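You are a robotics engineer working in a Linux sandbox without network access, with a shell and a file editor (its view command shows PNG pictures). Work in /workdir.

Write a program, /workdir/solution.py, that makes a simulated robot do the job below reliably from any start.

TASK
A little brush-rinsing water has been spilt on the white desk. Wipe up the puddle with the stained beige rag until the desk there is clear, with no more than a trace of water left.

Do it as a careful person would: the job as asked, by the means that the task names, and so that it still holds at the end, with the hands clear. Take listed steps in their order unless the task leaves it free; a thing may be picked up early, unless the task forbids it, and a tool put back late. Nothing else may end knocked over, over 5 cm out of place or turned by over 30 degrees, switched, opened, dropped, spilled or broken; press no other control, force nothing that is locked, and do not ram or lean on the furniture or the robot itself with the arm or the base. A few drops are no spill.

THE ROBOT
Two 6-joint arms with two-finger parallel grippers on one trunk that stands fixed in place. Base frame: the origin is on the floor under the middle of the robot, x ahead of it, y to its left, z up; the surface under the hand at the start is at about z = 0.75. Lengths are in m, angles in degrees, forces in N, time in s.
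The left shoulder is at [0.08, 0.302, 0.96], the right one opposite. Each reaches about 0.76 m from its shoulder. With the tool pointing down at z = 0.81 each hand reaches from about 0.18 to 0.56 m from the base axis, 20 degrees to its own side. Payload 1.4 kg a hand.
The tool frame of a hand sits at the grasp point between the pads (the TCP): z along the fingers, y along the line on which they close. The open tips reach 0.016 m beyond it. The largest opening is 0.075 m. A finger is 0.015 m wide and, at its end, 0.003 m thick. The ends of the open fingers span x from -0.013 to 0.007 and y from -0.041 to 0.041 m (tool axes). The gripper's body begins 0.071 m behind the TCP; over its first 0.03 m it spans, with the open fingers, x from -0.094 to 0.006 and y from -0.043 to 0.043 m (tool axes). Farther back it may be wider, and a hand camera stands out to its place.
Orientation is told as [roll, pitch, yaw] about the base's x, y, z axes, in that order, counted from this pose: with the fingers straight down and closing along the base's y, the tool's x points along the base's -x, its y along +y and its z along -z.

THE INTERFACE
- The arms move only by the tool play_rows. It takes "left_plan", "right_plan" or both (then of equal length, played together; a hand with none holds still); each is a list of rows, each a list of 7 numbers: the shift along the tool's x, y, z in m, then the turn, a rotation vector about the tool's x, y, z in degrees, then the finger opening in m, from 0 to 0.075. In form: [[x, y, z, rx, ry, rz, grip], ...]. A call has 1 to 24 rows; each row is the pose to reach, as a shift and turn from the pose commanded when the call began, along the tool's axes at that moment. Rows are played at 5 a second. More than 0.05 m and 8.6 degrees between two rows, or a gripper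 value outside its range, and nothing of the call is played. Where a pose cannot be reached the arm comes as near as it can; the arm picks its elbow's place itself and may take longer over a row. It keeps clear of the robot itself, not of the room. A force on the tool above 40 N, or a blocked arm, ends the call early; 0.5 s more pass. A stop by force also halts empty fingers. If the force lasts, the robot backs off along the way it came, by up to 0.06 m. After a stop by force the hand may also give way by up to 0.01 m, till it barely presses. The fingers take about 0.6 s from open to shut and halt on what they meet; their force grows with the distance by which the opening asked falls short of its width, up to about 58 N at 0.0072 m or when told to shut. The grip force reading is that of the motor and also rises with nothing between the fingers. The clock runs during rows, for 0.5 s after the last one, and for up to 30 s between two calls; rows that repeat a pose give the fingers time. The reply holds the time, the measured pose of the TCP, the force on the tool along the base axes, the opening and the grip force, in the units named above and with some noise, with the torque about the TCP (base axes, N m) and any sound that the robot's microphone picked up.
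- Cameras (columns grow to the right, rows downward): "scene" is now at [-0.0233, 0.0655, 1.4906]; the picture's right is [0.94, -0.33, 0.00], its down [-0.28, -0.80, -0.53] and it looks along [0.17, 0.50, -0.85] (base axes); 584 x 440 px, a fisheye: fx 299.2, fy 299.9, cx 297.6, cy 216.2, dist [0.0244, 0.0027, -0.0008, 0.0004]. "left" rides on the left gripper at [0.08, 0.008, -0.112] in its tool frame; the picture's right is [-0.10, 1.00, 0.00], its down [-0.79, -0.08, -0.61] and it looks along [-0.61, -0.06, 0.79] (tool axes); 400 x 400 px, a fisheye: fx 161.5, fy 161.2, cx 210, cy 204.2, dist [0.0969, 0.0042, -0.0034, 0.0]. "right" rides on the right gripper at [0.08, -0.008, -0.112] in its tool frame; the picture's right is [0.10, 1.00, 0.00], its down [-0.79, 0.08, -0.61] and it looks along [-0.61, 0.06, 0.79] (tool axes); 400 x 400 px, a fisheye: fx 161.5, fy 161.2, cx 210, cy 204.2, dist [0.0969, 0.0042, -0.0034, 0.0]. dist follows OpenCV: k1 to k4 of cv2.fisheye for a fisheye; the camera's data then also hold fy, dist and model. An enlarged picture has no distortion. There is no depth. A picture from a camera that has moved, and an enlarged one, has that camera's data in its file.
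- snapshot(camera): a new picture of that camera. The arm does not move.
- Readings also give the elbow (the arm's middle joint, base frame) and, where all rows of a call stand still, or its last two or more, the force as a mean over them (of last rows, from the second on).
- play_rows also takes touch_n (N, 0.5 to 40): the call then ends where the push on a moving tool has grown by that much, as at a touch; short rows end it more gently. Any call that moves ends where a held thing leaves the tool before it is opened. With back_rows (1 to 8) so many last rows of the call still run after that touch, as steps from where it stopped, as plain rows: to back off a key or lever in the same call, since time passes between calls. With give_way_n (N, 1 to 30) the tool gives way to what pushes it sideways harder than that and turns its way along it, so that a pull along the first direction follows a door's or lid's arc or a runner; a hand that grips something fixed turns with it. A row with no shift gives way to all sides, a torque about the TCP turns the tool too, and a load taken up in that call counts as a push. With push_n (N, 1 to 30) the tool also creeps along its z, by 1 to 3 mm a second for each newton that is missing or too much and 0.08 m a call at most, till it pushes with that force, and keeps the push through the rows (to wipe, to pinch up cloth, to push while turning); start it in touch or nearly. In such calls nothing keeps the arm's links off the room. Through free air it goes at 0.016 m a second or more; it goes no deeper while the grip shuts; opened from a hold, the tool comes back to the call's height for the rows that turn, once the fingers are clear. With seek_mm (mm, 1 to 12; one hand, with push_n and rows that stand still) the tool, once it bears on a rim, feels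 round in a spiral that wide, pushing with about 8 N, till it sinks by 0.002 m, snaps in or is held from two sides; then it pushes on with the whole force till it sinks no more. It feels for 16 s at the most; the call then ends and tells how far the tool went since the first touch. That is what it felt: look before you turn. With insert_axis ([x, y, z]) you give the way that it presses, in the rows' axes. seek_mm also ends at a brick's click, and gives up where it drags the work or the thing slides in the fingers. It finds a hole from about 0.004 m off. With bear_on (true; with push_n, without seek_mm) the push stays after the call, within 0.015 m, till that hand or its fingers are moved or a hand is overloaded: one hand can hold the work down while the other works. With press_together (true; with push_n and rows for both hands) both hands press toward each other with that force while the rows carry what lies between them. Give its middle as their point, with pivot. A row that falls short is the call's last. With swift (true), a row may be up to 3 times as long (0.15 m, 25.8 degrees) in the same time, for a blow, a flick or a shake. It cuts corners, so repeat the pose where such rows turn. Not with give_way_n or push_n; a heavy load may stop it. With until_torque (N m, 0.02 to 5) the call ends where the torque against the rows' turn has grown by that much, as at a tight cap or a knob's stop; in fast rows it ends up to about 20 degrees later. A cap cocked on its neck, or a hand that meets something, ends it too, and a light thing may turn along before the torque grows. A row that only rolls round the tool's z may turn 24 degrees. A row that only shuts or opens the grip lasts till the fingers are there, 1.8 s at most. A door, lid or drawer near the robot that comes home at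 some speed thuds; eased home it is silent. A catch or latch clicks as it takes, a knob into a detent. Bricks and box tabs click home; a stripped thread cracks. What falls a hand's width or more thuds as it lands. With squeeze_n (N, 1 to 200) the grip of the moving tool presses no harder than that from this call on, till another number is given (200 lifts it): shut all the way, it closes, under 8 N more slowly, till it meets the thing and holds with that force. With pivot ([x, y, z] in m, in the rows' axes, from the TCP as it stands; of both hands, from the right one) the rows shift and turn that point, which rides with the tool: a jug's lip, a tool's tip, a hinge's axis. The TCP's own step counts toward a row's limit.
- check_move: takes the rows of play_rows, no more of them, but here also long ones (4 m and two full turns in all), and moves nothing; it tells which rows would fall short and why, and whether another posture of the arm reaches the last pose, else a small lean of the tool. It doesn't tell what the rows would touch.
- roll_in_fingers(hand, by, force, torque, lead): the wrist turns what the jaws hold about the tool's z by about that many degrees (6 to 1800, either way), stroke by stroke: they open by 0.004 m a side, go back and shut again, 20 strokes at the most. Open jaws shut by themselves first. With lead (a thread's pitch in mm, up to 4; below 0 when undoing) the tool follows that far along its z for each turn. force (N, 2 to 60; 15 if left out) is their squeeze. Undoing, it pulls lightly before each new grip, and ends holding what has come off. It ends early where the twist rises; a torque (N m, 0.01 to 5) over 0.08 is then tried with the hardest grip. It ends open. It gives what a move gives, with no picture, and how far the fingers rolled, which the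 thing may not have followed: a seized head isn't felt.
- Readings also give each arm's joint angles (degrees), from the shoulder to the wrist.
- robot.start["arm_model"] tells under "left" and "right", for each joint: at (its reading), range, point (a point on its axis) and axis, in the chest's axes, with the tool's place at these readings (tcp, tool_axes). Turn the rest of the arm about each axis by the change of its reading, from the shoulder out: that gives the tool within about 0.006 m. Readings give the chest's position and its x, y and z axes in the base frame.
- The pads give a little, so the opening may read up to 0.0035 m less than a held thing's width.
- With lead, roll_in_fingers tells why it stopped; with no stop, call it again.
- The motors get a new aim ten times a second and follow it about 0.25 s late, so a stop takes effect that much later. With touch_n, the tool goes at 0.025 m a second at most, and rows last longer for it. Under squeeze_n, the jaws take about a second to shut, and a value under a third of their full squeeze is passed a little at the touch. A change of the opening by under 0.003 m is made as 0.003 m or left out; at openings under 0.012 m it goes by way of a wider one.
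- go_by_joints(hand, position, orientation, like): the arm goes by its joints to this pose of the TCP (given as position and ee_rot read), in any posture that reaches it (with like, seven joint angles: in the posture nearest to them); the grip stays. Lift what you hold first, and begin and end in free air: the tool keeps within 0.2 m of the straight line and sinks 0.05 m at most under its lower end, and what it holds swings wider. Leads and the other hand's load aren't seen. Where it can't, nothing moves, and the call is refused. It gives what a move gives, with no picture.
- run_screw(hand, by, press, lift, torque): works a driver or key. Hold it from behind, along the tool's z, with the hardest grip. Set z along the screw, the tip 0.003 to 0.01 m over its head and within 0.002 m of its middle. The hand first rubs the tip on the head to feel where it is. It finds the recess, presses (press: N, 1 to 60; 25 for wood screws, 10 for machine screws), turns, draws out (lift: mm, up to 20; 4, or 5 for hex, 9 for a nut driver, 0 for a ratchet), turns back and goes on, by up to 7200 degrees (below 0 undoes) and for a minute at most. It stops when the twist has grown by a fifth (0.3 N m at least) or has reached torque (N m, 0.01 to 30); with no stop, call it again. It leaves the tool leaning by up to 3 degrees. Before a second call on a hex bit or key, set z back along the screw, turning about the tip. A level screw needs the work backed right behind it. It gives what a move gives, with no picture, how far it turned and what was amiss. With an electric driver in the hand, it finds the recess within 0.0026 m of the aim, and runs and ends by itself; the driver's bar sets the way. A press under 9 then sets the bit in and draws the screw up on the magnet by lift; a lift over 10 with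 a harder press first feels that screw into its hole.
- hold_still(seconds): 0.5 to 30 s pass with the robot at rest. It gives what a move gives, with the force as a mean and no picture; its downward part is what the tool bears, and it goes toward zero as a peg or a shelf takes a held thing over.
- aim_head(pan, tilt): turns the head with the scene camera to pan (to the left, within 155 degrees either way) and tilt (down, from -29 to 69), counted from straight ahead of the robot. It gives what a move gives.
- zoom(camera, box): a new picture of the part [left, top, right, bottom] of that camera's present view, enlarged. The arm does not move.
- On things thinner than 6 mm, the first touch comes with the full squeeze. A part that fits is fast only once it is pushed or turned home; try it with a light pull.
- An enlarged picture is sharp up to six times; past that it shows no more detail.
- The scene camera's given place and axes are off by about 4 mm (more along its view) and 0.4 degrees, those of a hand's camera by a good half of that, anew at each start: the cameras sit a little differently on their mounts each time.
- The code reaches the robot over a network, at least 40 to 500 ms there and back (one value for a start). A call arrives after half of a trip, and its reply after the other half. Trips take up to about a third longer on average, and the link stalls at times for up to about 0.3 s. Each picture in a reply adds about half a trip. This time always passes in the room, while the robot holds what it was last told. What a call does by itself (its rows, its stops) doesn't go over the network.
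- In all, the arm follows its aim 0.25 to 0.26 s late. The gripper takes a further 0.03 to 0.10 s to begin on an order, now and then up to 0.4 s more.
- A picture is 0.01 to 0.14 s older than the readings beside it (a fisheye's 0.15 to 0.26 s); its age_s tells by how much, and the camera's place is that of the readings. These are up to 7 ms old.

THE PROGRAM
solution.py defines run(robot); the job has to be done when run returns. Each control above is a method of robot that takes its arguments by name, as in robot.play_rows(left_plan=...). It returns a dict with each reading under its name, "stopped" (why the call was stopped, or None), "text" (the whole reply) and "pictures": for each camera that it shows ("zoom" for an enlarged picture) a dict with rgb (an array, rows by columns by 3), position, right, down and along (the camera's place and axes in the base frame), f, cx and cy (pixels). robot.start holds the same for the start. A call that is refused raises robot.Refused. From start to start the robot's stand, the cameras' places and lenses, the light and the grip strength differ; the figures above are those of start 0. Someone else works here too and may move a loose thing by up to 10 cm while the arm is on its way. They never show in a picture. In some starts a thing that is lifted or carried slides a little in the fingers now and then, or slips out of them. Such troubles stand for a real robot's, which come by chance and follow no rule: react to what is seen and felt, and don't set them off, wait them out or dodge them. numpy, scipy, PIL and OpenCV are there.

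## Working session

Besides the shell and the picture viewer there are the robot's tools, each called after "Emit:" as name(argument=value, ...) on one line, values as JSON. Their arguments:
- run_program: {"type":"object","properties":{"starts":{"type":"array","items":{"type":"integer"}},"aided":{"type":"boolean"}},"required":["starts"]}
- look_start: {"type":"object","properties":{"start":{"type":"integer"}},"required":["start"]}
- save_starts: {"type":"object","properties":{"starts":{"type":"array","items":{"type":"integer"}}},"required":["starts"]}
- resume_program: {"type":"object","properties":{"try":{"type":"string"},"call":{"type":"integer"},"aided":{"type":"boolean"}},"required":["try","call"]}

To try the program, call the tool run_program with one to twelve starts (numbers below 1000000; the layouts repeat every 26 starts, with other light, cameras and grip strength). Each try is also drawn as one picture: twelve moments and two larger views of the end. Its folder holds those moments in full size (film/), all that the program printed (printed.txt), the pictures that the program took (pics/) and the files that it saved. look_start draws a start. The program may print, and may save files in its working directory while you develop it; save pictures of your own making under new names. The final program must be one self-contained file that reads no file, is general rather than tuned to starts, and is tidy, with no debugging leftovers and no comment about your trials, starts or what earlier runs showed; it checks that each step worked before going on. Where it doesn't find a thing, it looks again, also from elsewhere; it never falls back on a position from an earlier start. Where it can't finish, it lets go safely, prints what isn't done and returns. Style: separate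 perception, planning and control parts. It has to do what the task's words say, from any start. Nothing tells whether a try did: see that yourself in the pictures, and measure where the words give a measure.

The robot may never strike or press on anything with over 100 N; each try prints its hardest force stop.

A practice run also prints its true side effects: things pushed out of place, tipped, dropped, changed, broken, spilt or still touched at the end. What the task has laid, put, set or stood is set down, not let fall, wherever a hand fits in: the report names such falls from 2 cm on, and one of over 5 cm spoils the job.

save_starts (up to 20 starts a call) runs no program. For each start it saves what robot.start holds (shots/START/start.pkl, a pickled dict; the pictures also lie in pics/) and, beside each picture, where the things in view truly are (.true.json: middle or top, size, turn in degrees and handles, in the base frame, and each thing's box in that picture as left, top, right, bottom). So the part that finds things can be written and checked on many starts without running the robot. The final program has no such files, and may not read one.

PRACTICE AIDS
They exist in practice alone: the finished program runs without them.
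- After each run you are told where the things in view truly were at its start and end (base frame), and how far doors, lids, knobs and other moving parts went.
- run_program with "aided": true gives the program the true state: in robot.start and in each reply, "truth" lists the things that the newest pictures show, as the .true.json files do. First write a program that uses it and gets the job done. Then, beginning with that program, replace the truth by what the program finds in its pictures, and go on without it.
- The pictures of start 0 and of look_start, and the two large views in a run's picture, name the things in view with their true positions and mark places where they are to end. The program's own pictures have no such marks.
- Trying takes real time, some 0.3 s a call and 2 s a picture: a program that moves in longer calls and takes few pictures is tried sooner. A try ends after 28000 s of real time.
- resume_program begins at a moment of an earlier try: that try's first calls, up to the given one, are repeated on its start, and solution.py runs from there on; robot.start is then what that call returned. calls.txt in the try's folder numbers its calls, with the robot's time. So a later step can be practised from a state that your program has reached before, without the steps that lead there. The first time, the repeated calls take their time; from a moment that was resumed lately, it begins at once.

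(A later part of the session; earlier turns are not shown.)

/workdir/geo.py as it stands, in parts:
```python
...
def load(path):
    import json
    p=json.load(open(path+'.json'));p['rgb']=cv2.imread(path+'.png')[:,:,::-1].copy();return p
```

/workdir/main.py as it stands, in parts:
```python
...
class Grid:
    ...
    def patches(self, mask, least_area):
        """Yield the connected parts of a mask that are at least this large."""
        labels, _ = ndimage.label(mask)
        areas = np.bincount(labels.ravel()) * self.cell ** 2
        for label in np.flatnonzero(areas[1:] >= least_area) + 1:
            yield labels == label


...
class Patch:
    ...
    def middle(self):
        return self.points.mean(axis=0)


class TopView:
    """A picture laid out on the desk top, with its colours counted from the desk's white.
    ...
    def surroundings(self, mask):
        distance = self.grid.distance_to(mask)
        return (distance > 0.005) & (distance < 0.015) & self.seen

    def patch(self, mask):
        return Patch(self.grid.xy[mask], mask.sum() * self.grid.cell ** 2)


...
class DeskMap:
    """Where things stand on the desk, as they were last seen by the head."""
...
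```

View /workdir/view/a.png

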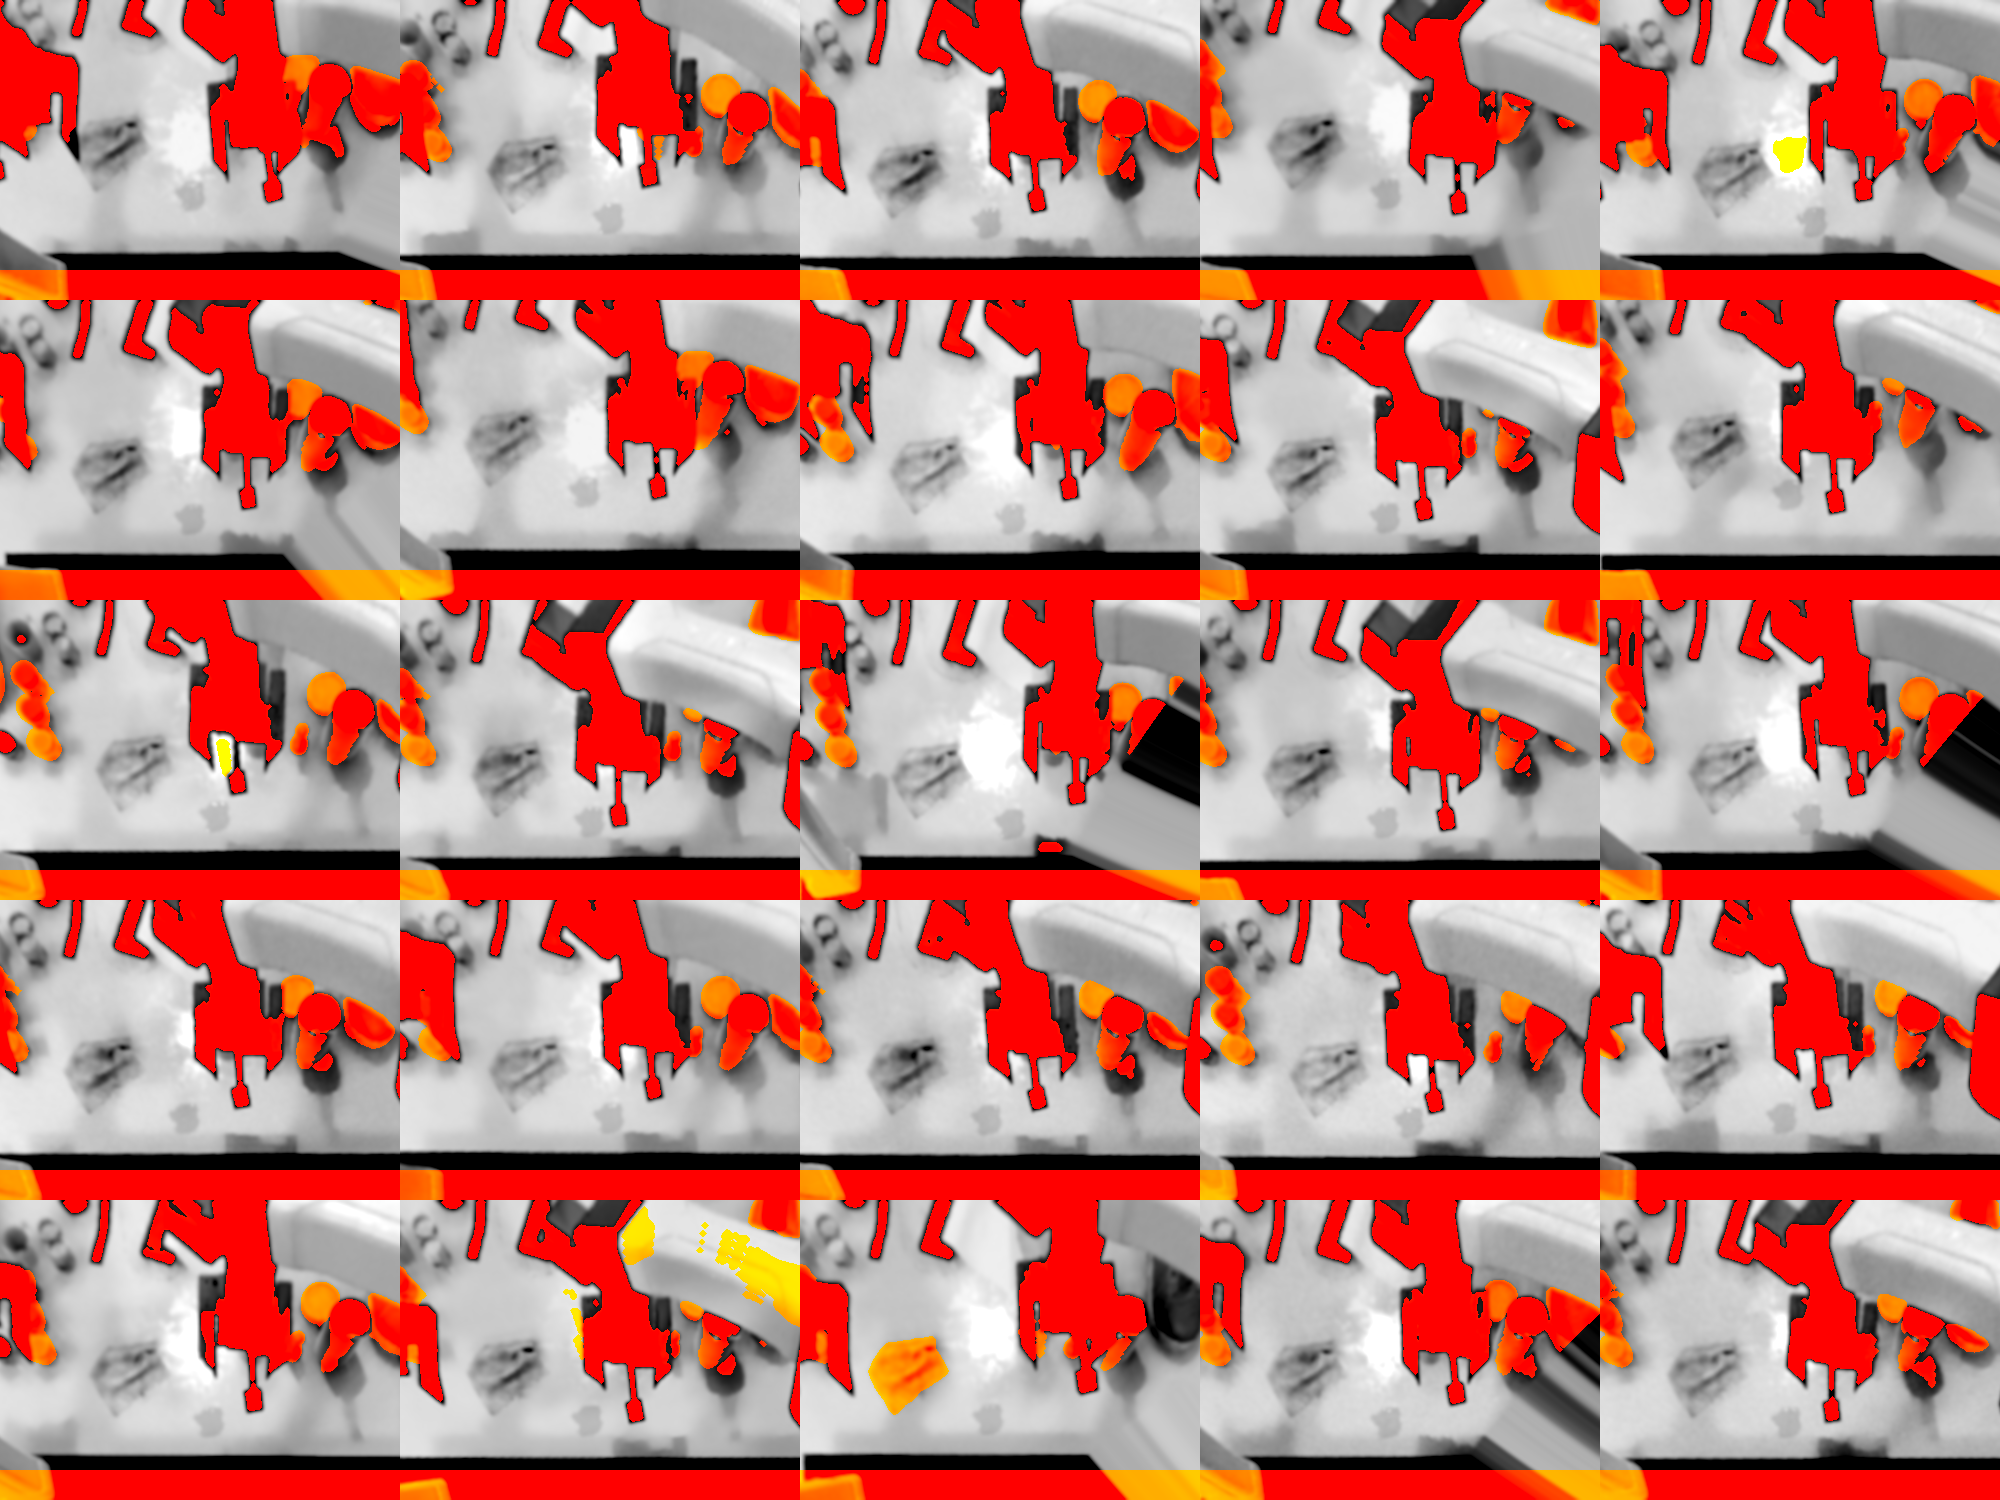

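```bash
cd /workdir; cat > t2.py <<'E'
import main as M,pickle,json,numpy as np
from scipy import ndimage
from geo import load
pics=[(s,c,pickle.load(open(f'shots/{s}/start.pkl','rb'))['pictures'][c]) for s in [0,2,4,7,18,21,22,27] for c in ['scene','left']]
pics+=[('r',f,load(f)) for f in ['runs/003_start1/pics/006_scene','runs/006_start1/pics/043_zoom','runs/007_start1/pics/069_left']]
for s,c,p in pics:
    D=M.DeskMap(); view=M.TopView(p,D.grid)
    beige = (view.seen & (view.light > -1.4) & (view.warmth > 0.15)& (view.redness > 0.2 * view.warmth) & (view.redness < 0.7 * view.warmth))
    beige = ndimage.binary_opening(beige, iterations=2)
    for mask in view.grid.patches(beige, least_area=20e-4):
        r=view.patch(mask);a=view.surroundings(mask)
        print(s,c,r.middle.round(2),round(r.area*1e4),'warm',np.percentile(view.warmth[mask],[10,50,90]).round(2),'ratio',np.median((view.redness/view.warmth)[mask]).round(2),'light',np.median(view.light[mask]).round(2),'ring',view.plain[a].mean().round(2))
E
python3 t2.py 2>/dev/null
```

```text
0 scene [0.4  0.28] 143 warm [0.22 0.32 0.42] ratio 0.4 light -0.29 ring 0.91
0 scene [ 0.51 -0.26] 86 warm [0.19 0.79 1.  ] ratio 0.45 light -1.0 ring 0.66
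0 scene [ 0.56 -0.1 ] 39 warm [0.22 0.47 0.59] ratio 0.3 light -0.42 ring 0.4
0 left [0.4  0.29] 143 warm [0.22 0.31 0.41] ratio 0.4 light -0.19 ring 0.92
0 left [ 0.54 -0.1 ] 93 warm [0.2  0.39 0.57] ratio 0.33 light -0.47 ring 0.77
0 left [ 0.63 -0.33] 260 warm [0.21 0.52 0.91] ratio 0.47 light -0.79 ring 0.23
2 scene [0.35 0.29] 145 warm [0.22 0.32 0.42] ratio 0.4 light -0.26 ring 1.0
2 scene [ 0.44 -0.24] 62 warm [0.2  0.76 0.91] ratio 0.46 light -0.91 ring 0.86
2 scene [ 0.5  -0.09] 42 warm [0.22 0.49 0.56] ratio 0.3 light -0.28 ring 0.78
2 left [0.33 0.29] 123 warm [0.21 0.31 0.39] ratio 0.4 light -0.21 ring 0.7
2 left [ 0.4  -0.13] 41 warm [0.19 0.42 0.59] ratio 0.46 light -0.85 ring 0.62
2 left [0.4  0.44] 21 warm [0.22 0.6  1.06] ratio 0.26 light -0.45 ring 0.49
2 left [ 0.47 -0.13] 43 warm [0.19 0.33 0.41] ratio 0.28 light -0.34 ring 0.99
2 left [ 0.61 -0.39] 588 warm [0.24 0.67 0.92] ratio 0.46 light -0.71 ring 0.3
4 scene [0.35 0.24] 144 warm [0.22 0.31 0.4 ] ratio 0.4 light -0.22 ring 1.0
4 scene [ 0.49 -0.29] 94 warm [0.28 0.84 0.93] ratio 0.45 light -0.9 ring 0.74
4 scene [ 0.5  -0.15] 45 warm [0.23 0.56 0.61] ratio 0.31 light -0.44 ring 0.75
4 left [0.34 0.23] 138 warm [0.21 0.31 0.38] ratio 0.4 light -0.15 ring 0.88
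4 left [0.39 0.39] 27 warm [0.23 0.69 1.05] ratio 0.26 light -0.3 ring 0.68
4 left [ 0.42 -0.18] 39 warm [0.19 0.38 0.55] ratio 0.47 light -0.8 ring 0.63
4 left [ 0.5  -0.18] 48 warm [0.19 0.35 0.49] ratio 0.31 light -0.45 ring 0.96
4 left [ 0.62 -0.38] 350 warm [0.27 0.83 0.96] ratio 0.45 light -0.81 ring 0.19
7 scene [0.36 0.25] 146 warm [0.21 0.29 0.37] ratio 0.38 light -0.11 ring 1.0
7 scene [ 0.49 -0.3 ] 127 warm [0.27 0.82 0.93] ratio 0.44 light -0.84 ring 0.86
7 scene [ 0.51 -0.15] 45 warm [0.25 0.54 0.59] ratio 0.27 light -0.37 ring 0.76
7 left [0.37 0.24] 147 warm [0.21 0.29 0.38] ratio 0.38 light -0.1 ring 0.95
7 left [ 0.44 -0.16] 30 warm [0.19 0.4  0.62] ratio 0.44 light -0.72 ring 0.63
7 left [ 0.54 -0.18] 59 warm [0.24 0.52 0.64] ratio 0.28 light -0.42 ring 0.93
7 left [ 0.63 -0.35] 157 warm [0.23 0.76 0.94] ratio 0.43 light -0.76 ring 0.08
18 scene [0.35 0.24] 144 warm [0.22 0.31 0.4 ] ratio 0.4 light -0.12 ring 1.0
18 scene [ 0.49 -0.13] 27 warm [0.2  0.44 0.59] ratio 0.3 light -0.36 ring 0.83
18 left [0.35 0.24] 147 warm [0.22 0.31 0.4 ] ratio 0.39 light -0.09 ring 1.0
18 left [0.39 0.4 ] 27 warm [0.24 0.7  0.89] ratio 0.26 light -0.07 ring 0.98
18 left [ 0.51 -0.15] 53 warm [0.2  0.44 0.64] ratio 0.31 light -0.44 ring 0.97
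18 left [ 0.61 -0.38] 498 warm [0.25 0.75 0.99] ratio 0.45 light -0.83 ring 0.22
21 scene [0.35 0.29] 149 warm [0.22 0.32 0.42] ratio 0.4 light -0.24 ring 1.0
21 scene [ 0.66 -0.28] 28 warm [0.16 0.25 0.4 ] ratio 0.47 light -0.78 ring 0.7
21 left [0.35 0.28] 129 warm [0.21 0.3  0.42] ratio 0.41 light -0.19 ring 0.79
21 left [ 0.5  -0.16] 116 warm [0.2  0.42 0.59] ratio 0.32 light -0.45 ring 0.79
21 left [ 0.64 -0.35] 146 warm [0.21 0.73 0.93] ratio 0.45 light -0.74 ring 0.11
22 scene [0.36 0.29] 147 warm [0.22 0.33 0.42] ratio 0.39 light -0.28 ring 1.0
22 scene [ 0.49 -0.25] 159 warm [0.25 0.82 0.96] ratio 0.45 light -0.79 ring 0.86
22 left [0.36 0.29] 152 warm [0.22 0.32 0.42] ratio 0.39 light -0.22 ring 1.0
22 left [ 0.48 -0.1 ] 91 warm [0.2  0.46 0.64] ratio 0.32 light -0.53 ring 0.83
22 left [ 0.6  -0.32] 418 warm [0.25 0.69 0.92] ratio 0.46 light -0.77 ring 0.27
27 scene [0.36 0.24] 145 warm [0.21 0.29 0.38] ratio 0.39 light -0.1 ring 1.0
27 scene [ 0.48 -0.31] 141 warm [0.27 0.85 0.95] ratio 0.44 light -0.84 ring 0.79
27 scene [ 0.51 -0.16] 41 warm [0.25 0.53 0.6 ] ratio 0.28 light -0.38 ring 0.69
27 left [0.36 0.23] 161 warm [0.21 0.29 0.39] ratio 0.39 light -0.1 ring 0.97
27 left [ 0.42 -0.28] 25 warm [0.18 0.29 0.56] ratio 0.44 light -0.84 ring 0.39
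27 left [ 0.51 -0.24] 74 warm [0.21 0.39 0.61] ratio 0.29 light -0.49 ring 0.91
27 left [ 0.61 -0.49] 390 warm [0.27 0.95 1.01] ratio 0.43 light -0.89 ring 0.12
r runs/003_start1/pics/006_scene [0.36 0.25] 151 warm [0.22 0.32 0.42] ratio 0.4 light -0.17 ring 1.0
r runs/003_start1/pics/006_scene [0.41 0.43] 21 warm [0.2  0.45 0.91] ratio 0.26 light -0.39 ring 0.66
r runs/003_start1/pics/006_scene [ 0.55 -0.3 ] 294 warm [0.26 0.81 0.99] ratio 0.45 light -0.73 ring 0.71
r runs/003_start1/pics/006_scene [ 0.51 -0.14] 47 warm [0.24 0.55 0.62] ratio 0.28 light -0.33 ring 0.81
r runs/006_start1/pics/043_zoom [0.4  0.26] 54 warm [0.23 0.36 0.45] ratio 0.38 light -0.71 ring 0.81
r runs/007_start1/pics/069_left [0.25 0.05] 52 warm [0.21 0.34 0.45] ratio 0.39 light -0.58 ring 0.77
r runs/007_start1/pics/069_left [0.41 0.44] 37 warm [0.2  0.41 0.88] ratio 0.26 light -0.46 ring 0.36
r runs/007_start1/pics/069_left [ 0.43 -0.15] 35 warm [0.18 0.56 0.72] ratio 0.45 light -0.73 ring 0.63
```

```bash
cd /workdir && cat main.py
```

```text
"""Wipe a puddle off the desk with the rag that lies near it.

The head camera finds the rag, the puddle and whatever stands around them. One hand
pinches up a fold of the rag, wipes to and fro over the wet place until the desk there
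looks clear, and lays the rag back where it was.

All places are in the base frame, lengths in m, angles in degrees, forces in N.
"""
from dataclasses import dataclass

import cv2
import numpy as np
from scipy import ndimage
from scipy.spatial.transform import Rotation

# The robot and its workplace.
DESK_Z = 0.75
REACH_LOW, REACH_HIGH = (0.10, -0.60), (0.70, 0.60)  # corners of the mapped desk
MOUNT_X = 0.16      # front edge of the plate that carries the arms
VISIBLE_X = 0.195   # nearer than this, that plate hides the desk from the head
SIDES = {"left": 1, "right": -1}
TOOL_DOWN = np.diag([-1.0, 1.0, -1.0])
UP = np.array([0.0, 0.0, 1.0])

# Heights of the TCP.
PARK_Z = DESK_Z + 0.23
CARRY_Z = DESK_Z + 0.14   # the hanging rag is clear of the desk
LOOK_Z = DESK_Z + 0.06    # the fingertips are clear of the rag's folds
NEAR_Z = DESK_Z + 0.028   # the fingertips are about to touch
PRESSED_Z = DESK_Z        # deepest aim of the soft arm while it presses

# The hand at work.
LEAN = 8.0                # lifts the hand's camera away from the arms' plate
OPEN = 0.07
FOLD_WIDTH = 0.0005       # shut fingers that hold cloth read more than this
PINCH_PUSH = 12.0
WIPE_PUSH = 1.0           # a harder push makes the soft wrist trail far behind


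class CannotFinish(Exception):
    """The job cannot be carried on."""


class Interrupted(Exception):
    """A step went wrong in a way that a fresh look and another try may mend."""


# --------------------------------------------------------------------------------------
# Perception
# --------------------------------------------------------------------------------------

def project(picture, points):
    """Pixel columns and rows of points in a fisheye or an enlarged picture."""
    rays = points - np.asarray(picture["position"])
    x, y, z = (rays @ np.asarray(picture[axis]) for axis in ("right", "down", "along"))
    if picture.get("model") == "fisheye":
        off_axis = np.hypot(x, y) + 1e-9
        angle = np.arctan2(off_axis, z)
        bend = sum(k * angle ** (2 * i + 2) for i, k in enumerate(picture["dist"]))
        scale = angle * (1 + bend) / off_axis
    else:
        scale = 1 / np.maximum(z, 1e-6)
    return (picture["cx"] + picture["f"] * scale * x,
            picture["cy"] + picture.get("fy", picture["f"]) * scale * y)


def at_height(xy, z):
    xy = np.asarray(xy, float)
    return np.concatenate([xy, np.full(xy.shape[:-1] + (1,), z)], axis=-1)


class Grid:
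    """Square cells on the desk top."""

    def __init__(self, low, high, cell):
        self.low, self.cell = np.asarray(low, float), cell
        ticks = [np.arange(a, b, cell) for a, b in zip(low, high)]
        self.xy = np.stack(np.meshgrid(*ticks, indexing="ij"), axis=-1)

    @classmethod
    def around(cls, middle, half, cell):
        return cls(np.asarray(middle) - half, np.asarray(middle) + half, cell)

    def lookup(self, values, xy):
        """The values of the cells in which these places lie."""
        index = np.moveaxis((np.asarray(xy) - self.low) / self.cell, -1, 0)
        return ndimage.map_coordinates(values, index, order=0, mode="nearest")

    def distance_to(self, mask):
        if not mask.any():
            return np.full(mask.shape, np.inf)
        return ndimage.distance_transform_edt(~mask) * self.cell

    def patches(self, mask, least_area):
        """Yield the connected parts of a mask that are at least this large."""
        labels, _ = ndimage.label(mask)
        areas = np.bincount(labels.ravel()) * self.cell ** 2
        for label in np.flatnonzero(areas[1:] >= least_area) + 1:
            yield labels == label


@dataclass
class Patch:
    """Something flat on the desk, as the places of the cells that it covers."""
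    points: np.ndarray
    area: float

    @property
    def middle(self):
        return self.points.mean(axis=0)


class TopView:
    """A picture laid out on the desk top, with its colours counted from the desk's white.

    The colours are logarithms of ratios, so exposure and colour cast drop out of all of
    them, and shadows out of all but `light`.
    """

    def __init__(self, picture, grid, in_the_way=()):
        """`in_the_way` lists balls (centre, radius) that cover the robot's own hand."""
        self.grid = grid
        self.eye = np.asarray(picture["position"])
        points = at_height(grid.xy, DESK_Z)
        cols, rows = (a.astype(np.float32) for a in project(picture, points))
        height, width = picture["rgb"].shape[:2]
        self.seen = ((cols > 2) & (cols < width - 3) & (rows > 2) & (rows < height - 3)
                     & (grid.xy[..., 0] >= VISIBLE_X) & ~self._behind(points, in_the_way))

        rgb = cv2.GaussianBlur(picture["rgb"].astype(np.float32), (0, 0), 0.8)
        rgb = cv2.remap(rgb, cols, rows, cv2.INTER_LINEAR, borderMode=cv2.BORDER_REPLICATE)
        colour = np.log(cv2.GaussianBlur(rgb, (0, 0), 1.0) + 2)
        red, green, blue = np.moveaxis(colour - self._desk_white(colour), -1, 0)
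        self.light = (red + green + blue) / 3
        self.warmth = red - blue
        self.redness = red - green
        self.coolness = (green + blue) / 2 - red
        self.plain = (self.seen & (self.light > -0.9)
                      & (np.abs(self.warmth) < 0.1) & (np.abs(self.redness) < 0.06))

    def _behind(self, points, balls):
        sight = points - self.eye
        sight /= np.linalg.norm(sight, axis=-1, keepdims=True)
        hidden = np.zeros(points.shape[:-1], bool)
        for centre, radius in balls:
            hidden |= np.linalg.norm(np.cross(sight, centre - self.eye), axis=-1) < radius
        return hidden

    def _desk_white(self, colour):
        """The desk is the bright majority of the view, glare left aside."""
        cells = colour[self.seen] if self.seen.any() else colour.reshape(-1, 3)
        light = cells.mean(axis=1)
        low, high = np.percentile(light, [55, 85])
        return np.median(cells[(light >= low) & (light <= high)], axis=0)

    def background(self, values, step):
        """The median of the plain desk around each cell, to the nearest `step`."""
        levels = np.where(self.plain, np.clip(values / step, -127, 127), 0) + 128.5
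        window = 2 * int(0.07 / self.grid.cell) + 1
        return (cv2.medianBlur(levels.astype(np.uint8), window) - 128.0) * step

    def surroundings(self, mask):
        distance = self.grid.distance_to(mask)
        return (distance > 0.005) & (distance < 0.015) & self.seen

    def patch(self, mask):
        return Patch(self.grid.xy[mask], mask.sum() * self.grid.cell ** 2)


def find_rag(view):
    """The largest dull beige patch that lies on the white desk, or None."""
    beige = (view.seen & (view.light > -1.4) & (view.warmth > 0.15) & (view.warmth < 0.8)
             & (view.redness > 0.2 * view.warmth) & (view.redness < 0.6 * view.warmth))
    beige = ndimage.binary_opening(beige, iterations=2)
    found = []
    for mask in view.grid.patches(beige, least_area=20e-4):
        rag, around = view.patch(ndimage.binary_fill_holes(mask)), view.surroundings(mask)
        if (rag.area < 350e-4 and 0.22 < np.median(view.warmth[mask]) < 0.5
                and around.any() and view.plain[around].mean() > 0.45):
            found.append(rag)
    return max(found, key=lambda rag: rag.area, default=None)


def water_tint(view):
    """How much more blue-green than the desk around it each cell is; glare has none."""
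    tint = view.coolness - view.background(view.coolness, 0.0005)
    tint = ndimage.gaussian_filter(np.where(view.plain, tint, 0), 0.0012 / view.grid.cell)
    glare = view.light > view.background(view.light, 0.005) + 0.06
    return np.where(view.plain & ~glare, tint, 0)


def find_puddle(view):
    """The largest patch of faintly tinted, slightly darkened desk, or None.

    Water in a vessel is darker and tinted more; paper is not darker than the desk.
    """
    tint = water_tint(view)
    found = []
    for mask in view.grid.patches(ndimage.binary_opening(tint > 0.02), least_area=4e-4):
        mask = ndimage.binary_fill_holes(mask)
        around = view.surroundings(mask)
        if not around.any() or view.plain[around].mean() < 0.8:
            continue
        darkening = np.median(view.light[around]) - np.median(view.light[mask])
        if (0.026 < np.median(tint[mask]) < 0.065 and 0.06 < darkening < 0.32
                and np.median(view.redness[mask]) < 0.4 * np.median(view.warmth[mask])):
            found.append(view.patch(mask))
    return max(found, key=lambda puddle: puddle.area, default=None)


def find_drops(view, where):
    """All water that stands within the mask `where`, as one patch, or None."""
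    tint = water_tint(view)
    noise = 1.48 * np.median(np.abs(tint[where]))
    wet = where & (tint > max(0.013, 4 * noise))
    drops = list(view.grid.patches(wet, least_area=8e-6))
    return view.patch(np.any(drops, axis=0)) if drops else None


class DeskMap:
    """Where things stand on the desk, as they were last seen by the head."""

    def __init__(self):
        self.grid = Grid(REACH_LOW, REACH_HIGH, 0.002)
        self.taken = self.grid.xy[..., 0] < MOUNT_X
        self._measure()

    def update(self, view, rag=None):
        """Take over all that a view on this map's grid shows, leaving out the rag."""
        things = view.seen & ~view.plain
        if rag is not None:
            covered = np.zeros_like(things)
            index = np.round((rag.points - self.grid.low) / self.grid.cell).astype(int)
            covered[tuple(np.clip(index, 0, np.array(things.shape) - 1).T)] = True
            things &= self.grid.distance_to(covered) > 0.012
        things = ndimage.binary_opening(things, iterations=2)
        self.taken[view.seen] = (things | self._clear_vessels(view))[view.seen]
        self._measure()

    def _clear_vessels(self, view):
        """A glass shows only by the water high up in it: draw that back to its foot."""
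        water = view.seen & (view.coolness > 0.065) & (view.light > -0.9)
        water = ndimage.binary_opening(water, iterations=3)
        outward = self.grid.xy - view.eye[:2]
        above = view.eye[2] - DESK_Z
        return np.any([self.grid.lookup(water, view.eye[:2] + outward * above / (above - h))
                       for h in (0.0, 0.02, 0.04, 0.06)], axis=0)

    def _measure(self):
        self._room = self.grid.distance_to(self.taken) - self.grid.distance_to(~self.taken)

    def room(self, xy):
        """Distance from these places to the nearest thing; below zero within one."""
        return self.grid.lookup(self._room, xy)


# --------------------------------------------------------------------------------------
# Planning
# --------------------------------------------------------------------------------------

def hand_axes(yaw, lean=LEAN):
    """The tool's axes with the fingers down, leaning a little, at this yaw."""
    return Rotation.from_euler("yz", [lean, yaw], degrees=True).as_matrix() @ TOOL_DOWN


def line(start, end, step):
    """Evenly spaced points from just after `start` up to `end`."""
    count = max(1, int(np.ceil(np.linalg.norm(np.subtract(end, start)) / step)))
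    return np.linspace(start, end, count + 1)[1:]


def hand_room(desk, places, yaw, opening):
    """Room left around the low parts of the hand with its TCP at each of these places."""
    half_width = max(0.05, opening / 2 + 0.035)
    ahead, aside = np.meshgrid(np.linspace(-0.01, 0.105, 12),
                               np.linspace(-half_width, half_width, 12))
    cos, sin = np.cos(np.radians(yaw)), np.sin(np.radians(yaw))
    outline = np.stack([cos * ahead - sin * aside, sin * ahead + cos * aside], -1)
    return desk.room(np.asarray(places)[:, None, None] + outline).min(axis=(1, 2))


def rank_yaws(desk, places, opening, preferred):
    """The hand's yaws, those first that leave it most room; then nearest the preferred."""
    def merit(yaw):
        room = np.minimum(hand_room(desk, places, yaw, opening), 0.03)
        return room.min() + room.mean() - 5e-5 * abs(yaw - preferred)
    return sorted(range(-90, 91, 15), key=merit, reverse=True)


def plan_strokes(wet):
    """Strokes along the robot's front that cover the wet places, there and back."""
    lane_gap, overrun = 0.016, 0.028
    near, far = wet[:, 0].min(), wet[:, 0].max()
    lanes = np.linspace(far, near, 2 * max(1, int(np.ceil((far - near) / lane_gap))) + 1)
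    strokes = []
    for x in [*lanes[::2], *lanes[-2::-2]]:
        band = wet[np.abs(wet[:, 0] - x) < 0.02, 1]
        if band.size:
            strokes.append(line((x, band.min() - overrun), (x, band.max() + overrun), 0.003))
    return strokes


def plan_wipe(desk, strokes, yaw):
    """Join the strokes to a zigzag, each cut down to its longest part with room enough."""
    corners = []
    for stroke in strokes:
        parts, count = ndimage.label(hand_room(desk, stroke, yaw, 0.0) > 0.01)
        if count:
            free = stroke[parts == np.argmax(np.bincount(parts)[1:]) + 1]
            corners += [free[0], free[-1]] if len(corners) % 4 else [free[-1], free[0]]
    return np.array(corners)


def plan_waiting_place(desk, puddle, home, side):
    """A free place near the rag's own from which the hand does not hide the puddle."""
    places = desk.grid.xy[::5, ::5].reshape(-1, 2)
    places = places[(SIDES[side] * (places[:, 1] - puddle[1]) > 0.155)
                    & (places[:, 0] > MOUNT_X + 0.1)]
    if not len(places):
        raise CannotFinish("the hand has no place from which the puddle can be checked")
    cost = np.linalg.norm(places - home, axis=1) - 2 * np.minimum(desk.room(places), 0.07)
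    return places[np.argmin(cost)]


# --------------------------------------------------------------------------------------
# Control
# --------------------------------------------------------------------------------------

class Link:
    """Passes calls on to the robot and keeps its latest readings."""

    def __init__(self, robot):
        self.robot = robot
        self.readings = dict(robot.start)

    def call(self, control, **arguments):
        reply = getattr(self.robot, control)(**arguments)
        self.readings.update(reply)
        return reply

    def picture(self, camera):
        return self.call("snapshot", camera=camera)["pictures"][camera]


class Head:
    """The scene camera."""

    def __init__(self, link):
        self.link = link
        self.latest = None

    def aim(self, pan, tilt):
        self.link.call("aim_head", pan=float(pan), tilt=float(np.clip(tilt, -29, 68)))
        self.latest = None

    def picture(self):
        self.latest = self.link.picture("scene")
        return self.latest

    def close_up(self, xy, half):
        """An enlarged picture of a square of the desk; the head turns to it if need be."""
        view = self.latest or self.picture()
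        sight = at_height(xy, DESK_Z) - view["position"]
        if sight @ view["along"] < np.cos(np.radians(25)) * np.linalg.norm(sight):
            self.aim(np.degrees(np.arctan2(xy[1], xy[0])),
                     np.degrees(np.arctan2(-sight[2], np.hypot(*sight[:2]))))
            view = self.picture()
        edges = xy + half * np.array([[1, 0], [-1, 0], [0, 1], [0, -1]])
        cols, rows = project(view, at_height(edges, DESK_Z))
        height, width = view["rgb"].shape[:2]
        box = np.clip([cols.min(), rows.min(), cols.max(), rows.max()],
                      0, [width, height, width, height])
        reply = self.link.call("zoom", camera="scene", box=[int(edge) for edge in box])
        return reply["pictures"]["zoom"]


class Arm:
    """One arm, moved by poses in the base frame.

    Rows count from the commanded pose, which is tracked in `aim` and `aim_axes`. In free
    air it is set anew from the readings; in touch with the desk the soft arm is bent, so
    there it is carried on from call to call.
    """

    def __init__(self, link, side):
        self.link, self.side = link, side
        self.grip = OPEN
        self.take_bearings()

    def reading(self, name):
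        return self.link.readings[f"{self.side}_{name}"]

    @property
    def position(self):
        return np.array(self.reading("position"))

    @property
    def axes(self):
        turn = Rotation.from_euler("xyz", self.reading("ee_rot"), degrees=True)
        return turn.as_matrix() @ TOOL_DOWN

    @property
    def holds_cloth(self):
        return self.grip == 0 and FOLD_WIDTH < self.reading("width") < 0.03

    def outline(self):
        """Balls (centre, radius) that cover the forearm, the hand and a hanging rag."""
        tcp, axes = self.position, self.axes
        wrist = tcp + axes @ [-0.045, 0, -0.22]
        balls = [(tcp + axes @ [0.08, 0, -0.112], 0.04)]
        balls += [(p, 0.07) for p in np.linspace(tcp - 0.08 * UP, tcp, 3)]
        balls += [(p, 0.09) for p in np.linspace(tcp + axes @ [-0.045, 0, -0.08], wrist, 4)]
        return balls + [(p, 0.07) for p in np.linspace(wrist, self.reading("elbow"), 8)]

    def take_bearings(self):
        self.aim, self.aim_axes = self.position, self.axes

    def _rows(self, poses):
        back = self.aim_axes.T
        rows = [[*(back @ (position - self.aim)),
                 *Rotation.from_matrix(back @ axes).as_rotvec(degrees=True), grip]
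                for position, axes, grip in poses]
        return {f"{self.side}_plan": np.array(rows).tolist()}

    def _play(self, poses, **options):
        """Play poses (position, axes, grip); raise Interrupted unless all went well."""
        for first in range(0, len(poses), 24):
            batch = poses[first:first + 24]
            held = self.holds_cloth
            reply = self.link.call("play_rows", **self._rows(batch), **options)
            self.aim, self.aim_axes, self.grip = batch[-1]
            if held and self.grip == 0 and not self.holds_cloth:
                trouble = "the rag slipped out of the fingers"
            elif "out of reach" in reply["text"]:
                trouble = f"the {self.side} hand fell short of its aim"
            else:
                trouble = reply["stopped"]
            if trouble:
                self.take_bearings()
                raise Interrupted(trouble)

    def can_work_at(self, places, axes):
        """Whether the hand gets over these places and can press on the desk at them."""
        route = [at_height(places[0], CARRY_Z), *at_height(places[:23], PRESSED_Z)]
        reply = self.link.call("check_move", **self._rows([(p, axes, self.grip) for p in route]))
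        return "fall short" not in reply["text"]

    def move(self, position, axes=None, grip=None, step=0.028):
        """Go straight to a pose in free air."""
        axes = self.aim_axes if axes is None else axes
        grip = self.grip if grip is None else grip
        turn = Rotation.from_matrix(self.aim_axes.T @ axes).as_rotvec()
        count = 1 + int(max(np.linalg.norm(position - self.aim) / step,
                            np.degrees(np.linalg.norm(turn)) / 7))
        self._play([(self.aim + share * (position - self.aim),
                     self.aim_axes @ Rotation.from_rotvec(share * turn).as_matrix(), grip)
                    for share in np.arange(1, count + 1) / count])
        self.take_bearings()

    def rise_to(self, z):
        """Go straight up, unless the hand is about that high already."""
        missing = z - self.position[2]
        if missing > 0.015:
            self.move(self.aim + missing * UP, step=0.02)

    def lower_onto(self, xy, axes, push):
        """Come down until the fingertips bear on the desk with this force."""
        self.move(at_height(xy, NEAR_Z), axes, step=0.015)
        self._play([(self.aim, self.aim_axes, self.grip)] * 8, push_n=push)

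    def set_grip(self, opening, **options):
        """Open or shut the fingers slowly, on the spot."""
        grips = [*line([self.grip], [opening], 0.008)[:, 0], opening, opening, opening]
        self._play([(self.aim, self.aim_axes, grip) for grip in grips], **options)

    def slide(self, corners, push):
        """Follow a path along the desk, bearing on it with this force."""
        route = [self.aim[:2]]
        for corner in corners:
            route += list(line(route[-1], corner, 0.015))
        self._play([(at_height(xy, self.aim[2]), self.aim_axes, self.grip)
                    for xy in route[1:]], push_n=push)

    def park(self, x=0.27, y=0.40):
        """Go up and out to the arm's own side, out of the head's view of the desk."""
        self.rise_to(CARRY_Z if abs(self.position[1]) > 0.15 else PARK_Z)
        place = np.array([x, SIDES[self.side] * y, PARK_Z])
        if np.linalg.norm(place - self.position) > 0.02:
            self.move(place, hand_axes(0, lean=0), step=0.035)


# --------------------------------------------------------------------------------------
# The job
# --------------------------------------------------------------------------------------

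class Job:
    """The steps of the job, each with its check."""

    CLEAR_WIPES = 2   # a damp film is too faint to see, so a clear desk is wiped once more
    MOST_WIPES = 8
    MOST_TRIES = 14

    def __init__(self, robot):
        self.link = Link(robot)
        self.head = Head(self.link)
        self.arms = {side: Arm(self.link, side) for side in SIDES}
        self.desk = DeskMap()
        self.arm = None        # the arm that does the work
        self.puddle = None
        self.drops = None      # the water that the latest look showed
        self.home = None       # where the rag lay when it was first taken
        self.home_yaw = 0
        self.wipes = 0
        self.clear_wipes = 0

    @property
    def desk_is_clear(self):
        return self.clear_wipes >= self.CLEAR_WIPES

    def do(self):
        for _ in range(self.MOST_TRIES):
            try:
                if self.puddle is None:
                    self.get_ready()
                while not self.desk_is_clear:
                    self.take_rag()
                    self.wipe()
                self.return_rag()
                self.check_result()
                return
            except Interrupted as trouble:
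                print(f"Trying again: {trouble}.")
                self.recover()
        raise CannotFinish("too many steps went wrong")

    # Looking

    def survey(self):
        """Yield views of the desk: by the head, turned several ways, then by the hands."""
        for turn, (pan, tilt) in enumerate([(15, 66), (45, 58), (-30, 60)]):
            for arm in self.arms.values():
                arm.park(*[(0.27, 0.40), (0.22, 0.50), (0.36, 0.34)][turn])
            if turn or self.head.latest is None:
                self.head.aim(pan, tilt)
            yield TopView(self.head.picture(), self.desk.grid)
        for arm in self.arms.values():
            arm.park(0.30, 0.16)
            picture = self.link.picture(arm.side)
            arm.park()
            yield TopView(picture, self.desk.grid)

    def close_view(self, xy, half):
        balls = [ball for arm in self.arms.values() for ball in arm.outline()]
        return TopView(self.head.close_up(xy, half), Grid.around(xy, half, 0.001), balls)

    def search(self, finder, name):
        """Look for a thing until a close look confirms it."""
        for view in self.survey():
            glimpse = finder(view)
            found = glimpse and finder(self.close_view(glimpse.middle, 0.13))
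            if found:
                return found
        raise CannotFinish(f"{name} was not found")

    def map_desk(self, rag=None):
        balls = [ball for arm in self.arms.values() for ball in arm.outline()]
        self.desk.update(TopView(self.head.picture(), self.desk.grid, balls), rag)

    def look_for_water(self):
        """Note what water is left where the puddle was, and around it."""
        middle = self.puddle.middle
        radius = np.linalg.norm(self.puddle.points - middle, axis=1).max()
        view = self.close_view(middle, radius + 0.08)
        if view.grid.lookup(view.plain, self.puddle.points).mean() < 0.9:
            raise Interrupted("the puddle's place was not in plain view")
        near = np.linalg.norm(view.grid.xy - middle, axis=-1) < radius + 0.06
        self.drops = find_drops(view, near & view.plain & (self.desk.room(view.grid.xy) > 0.01))
        if self.drops:
            self.clear_wipes = 0

    # Acting

    def get_ready(self):
        puddle = self.search(find_puddle, "the puddle")
        rag = self.search(find_rag, "the rag")
        self.arm = self.arms["left" if rag.middle[1] + puddle.middle[1] > 0 else "right"]
        self.puddle = puddle
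        print(f"Puddle of {puddle.area * 1e4:.0f} cm2 at {puddle.middle.round(3)}.")

    def take_rag(self):
        """Pinch up a fold in the middle of the rag and lift it, unless it is in hand."""
        arm = self.arm
        if arm.holds_cloth:
            return
        rag = self.search(find_rag, "the rag")
        self.map_desk(rag)
        place = rag.middle
        yaws = rank_yaws(self.desk, [place], OPEN, preferred=30 * SIDES[arm.side])
        yaw = next((y for y in yaws if arm.can_work_at([place], hand_axes(y))), None)
        if yaw is None:
            raise CannotFinish("the rag lies out of reach")
        axes = hand_axes(yaw)
        arm.move(at_height(place, CARRY_Z), axes, OPEN)
        place = self.follow_rag(place, 0.05)
        arm.move(at_height(place, LOOK_Z), axes, step=0.02)
        place = self.follow_rag(place, 0.035)
        arm.lower_onto(place, axes, PINCH_PUSH)
        arm.set_grip(0.0, push_n=PINCH_PUSH)
        if not arm.holds_cloth:
            raise Interrupted("the fingers caught no fold of the rag")
        if self.home is None:
            self.home, self.home_yaw = rag.middle, yaw
        arm.rise_to(CARRY_Z + 0.02)
        print(f"Rag taken at {place.round(3)}.")

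    def follow_rag(self, place, most):
        """Check with the hand's camera that the rag still lies at about this place."""
        view = TopView(self.link.picture(self.arm.side), Grid.around(place, 0.17, 0.002))
        rag = find_rag(view)
        if rag is None or np.linalg.norm(rag.middle - place) > most:
            raise Interrupted("the rag is no longer under the hand")
        return place

    def wipe(self):
        """Wipe over the puddle's place once, carry the rag aside and look at the desk."""
        arm = self.arm
        if self.wipes >= self.MOST_WIPES:
            raise CannotFinish("wiping does not get the desk clear")
        self.map_desk()
        wet = np.vstack([patch.points for patch in (self.puddle, self.drops) if patch])
        strokes = plan_strokes(wet)
        for yaw in rank_yaws(self.desk, np.vstack(strokes)[::3], 0.0, 45 * SIDES[arm.side]):
            corners, axes = plan_wipe(self.desk, strokes, yaw), hand_axes(yaw)
            if len(corners) and arm.can_work_at(corners, axes):
                break
        else:
            raise CannotFinish("the hand has no room to wipe at the puddle")
        start = corners.mean(axis=0)
        arm.move(at_height(start, CARRY_Z), axes)
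        arm.lower_onto(start, axes, WIPE_PUSH)
        arm.slide(corners, WIPE_PUSH)
        self.wipes += 1
        arm.rise_to(CARRY_Z + 0.005)
        aside = plan_waiting_place(self.desk, self.puddle.middle, self.home, arm.side)
        arm.move(at_height(aside, CARRY_Z), axes)
        self.look_for_water()
        if self.drops:
            print(f"Wipe {self.wipes}: {self.drops.area * 1e4:.1f} cm2 are still wet.")
        else:
            self.clear_wipes += 1
            print(f"Wipe {self.wipes}: no water to be seen.")

    def rag_is_home(self):
        return np.linalg.norm(self.search(find_rag, "the rag").middle - self.home) < 0.04

    def return_rag(self):
        """Lay the rag back in its place, unless it lies there already."""
        if self.arm.holds_cloth or not self.rag_is_home():
            self.take_rag()
            axes = hand_axes(self.home_yaw)
            self.arm.move(at_height(self.home, CARRY_Z), axes)
            self.lay_down(self.home, axes)

    def lay_down(self, xy, axes):
        self.arm.lower_onto(xy, axes, WIPE_PUSH)
        self.arm.set_grip(0.04)
        self.arm.rise_to(CARRY_Z)

    def check_result(self):
        if not self.rag_is_home():
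            raise Interrupted("the rag does not lie in its place")
        self.look_for_water()
        if self.drops:
            raise Interrupted("there is still water on the desk")

    def recover(self):
        """Get the working hand off the desk, open unless it still holds the rag."""
        if self.arm is None:
            return
        try:
            self.arm.rise_to(CARRY_Z)
            if not self.arm.holds_cloth:
                self.arm.set_grip(OPEN)
        except Interrupted as trouble:
            print(f"While backing off: {trouble}.")

    def let_go(self):
        """Put down whatever is held and take the hand away."""
        if self.arm is None:
            return
        self.recover()
        try:
            if self.arm.holds_cloth:
                self.return_rag()
            self.arm.park()
        except (Interrupted, CannotFinish, self.link.robot.Refused) as trouble:
            print(f"While letting go: {trouble}.")


def run(robot):
    job = Job(robot)
    try:
        job.do()
    except (CannotFinish, robot.Refused) as reason:
        job.let_go()
        undone = "the rag is not back in its place" if job.desk_is_clear else "the desk is not dry"
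        print(f"Not done, {undone}: {reason}.")
    else:
        print("Done: the desk is clear and the rag lies back in its place.")
```

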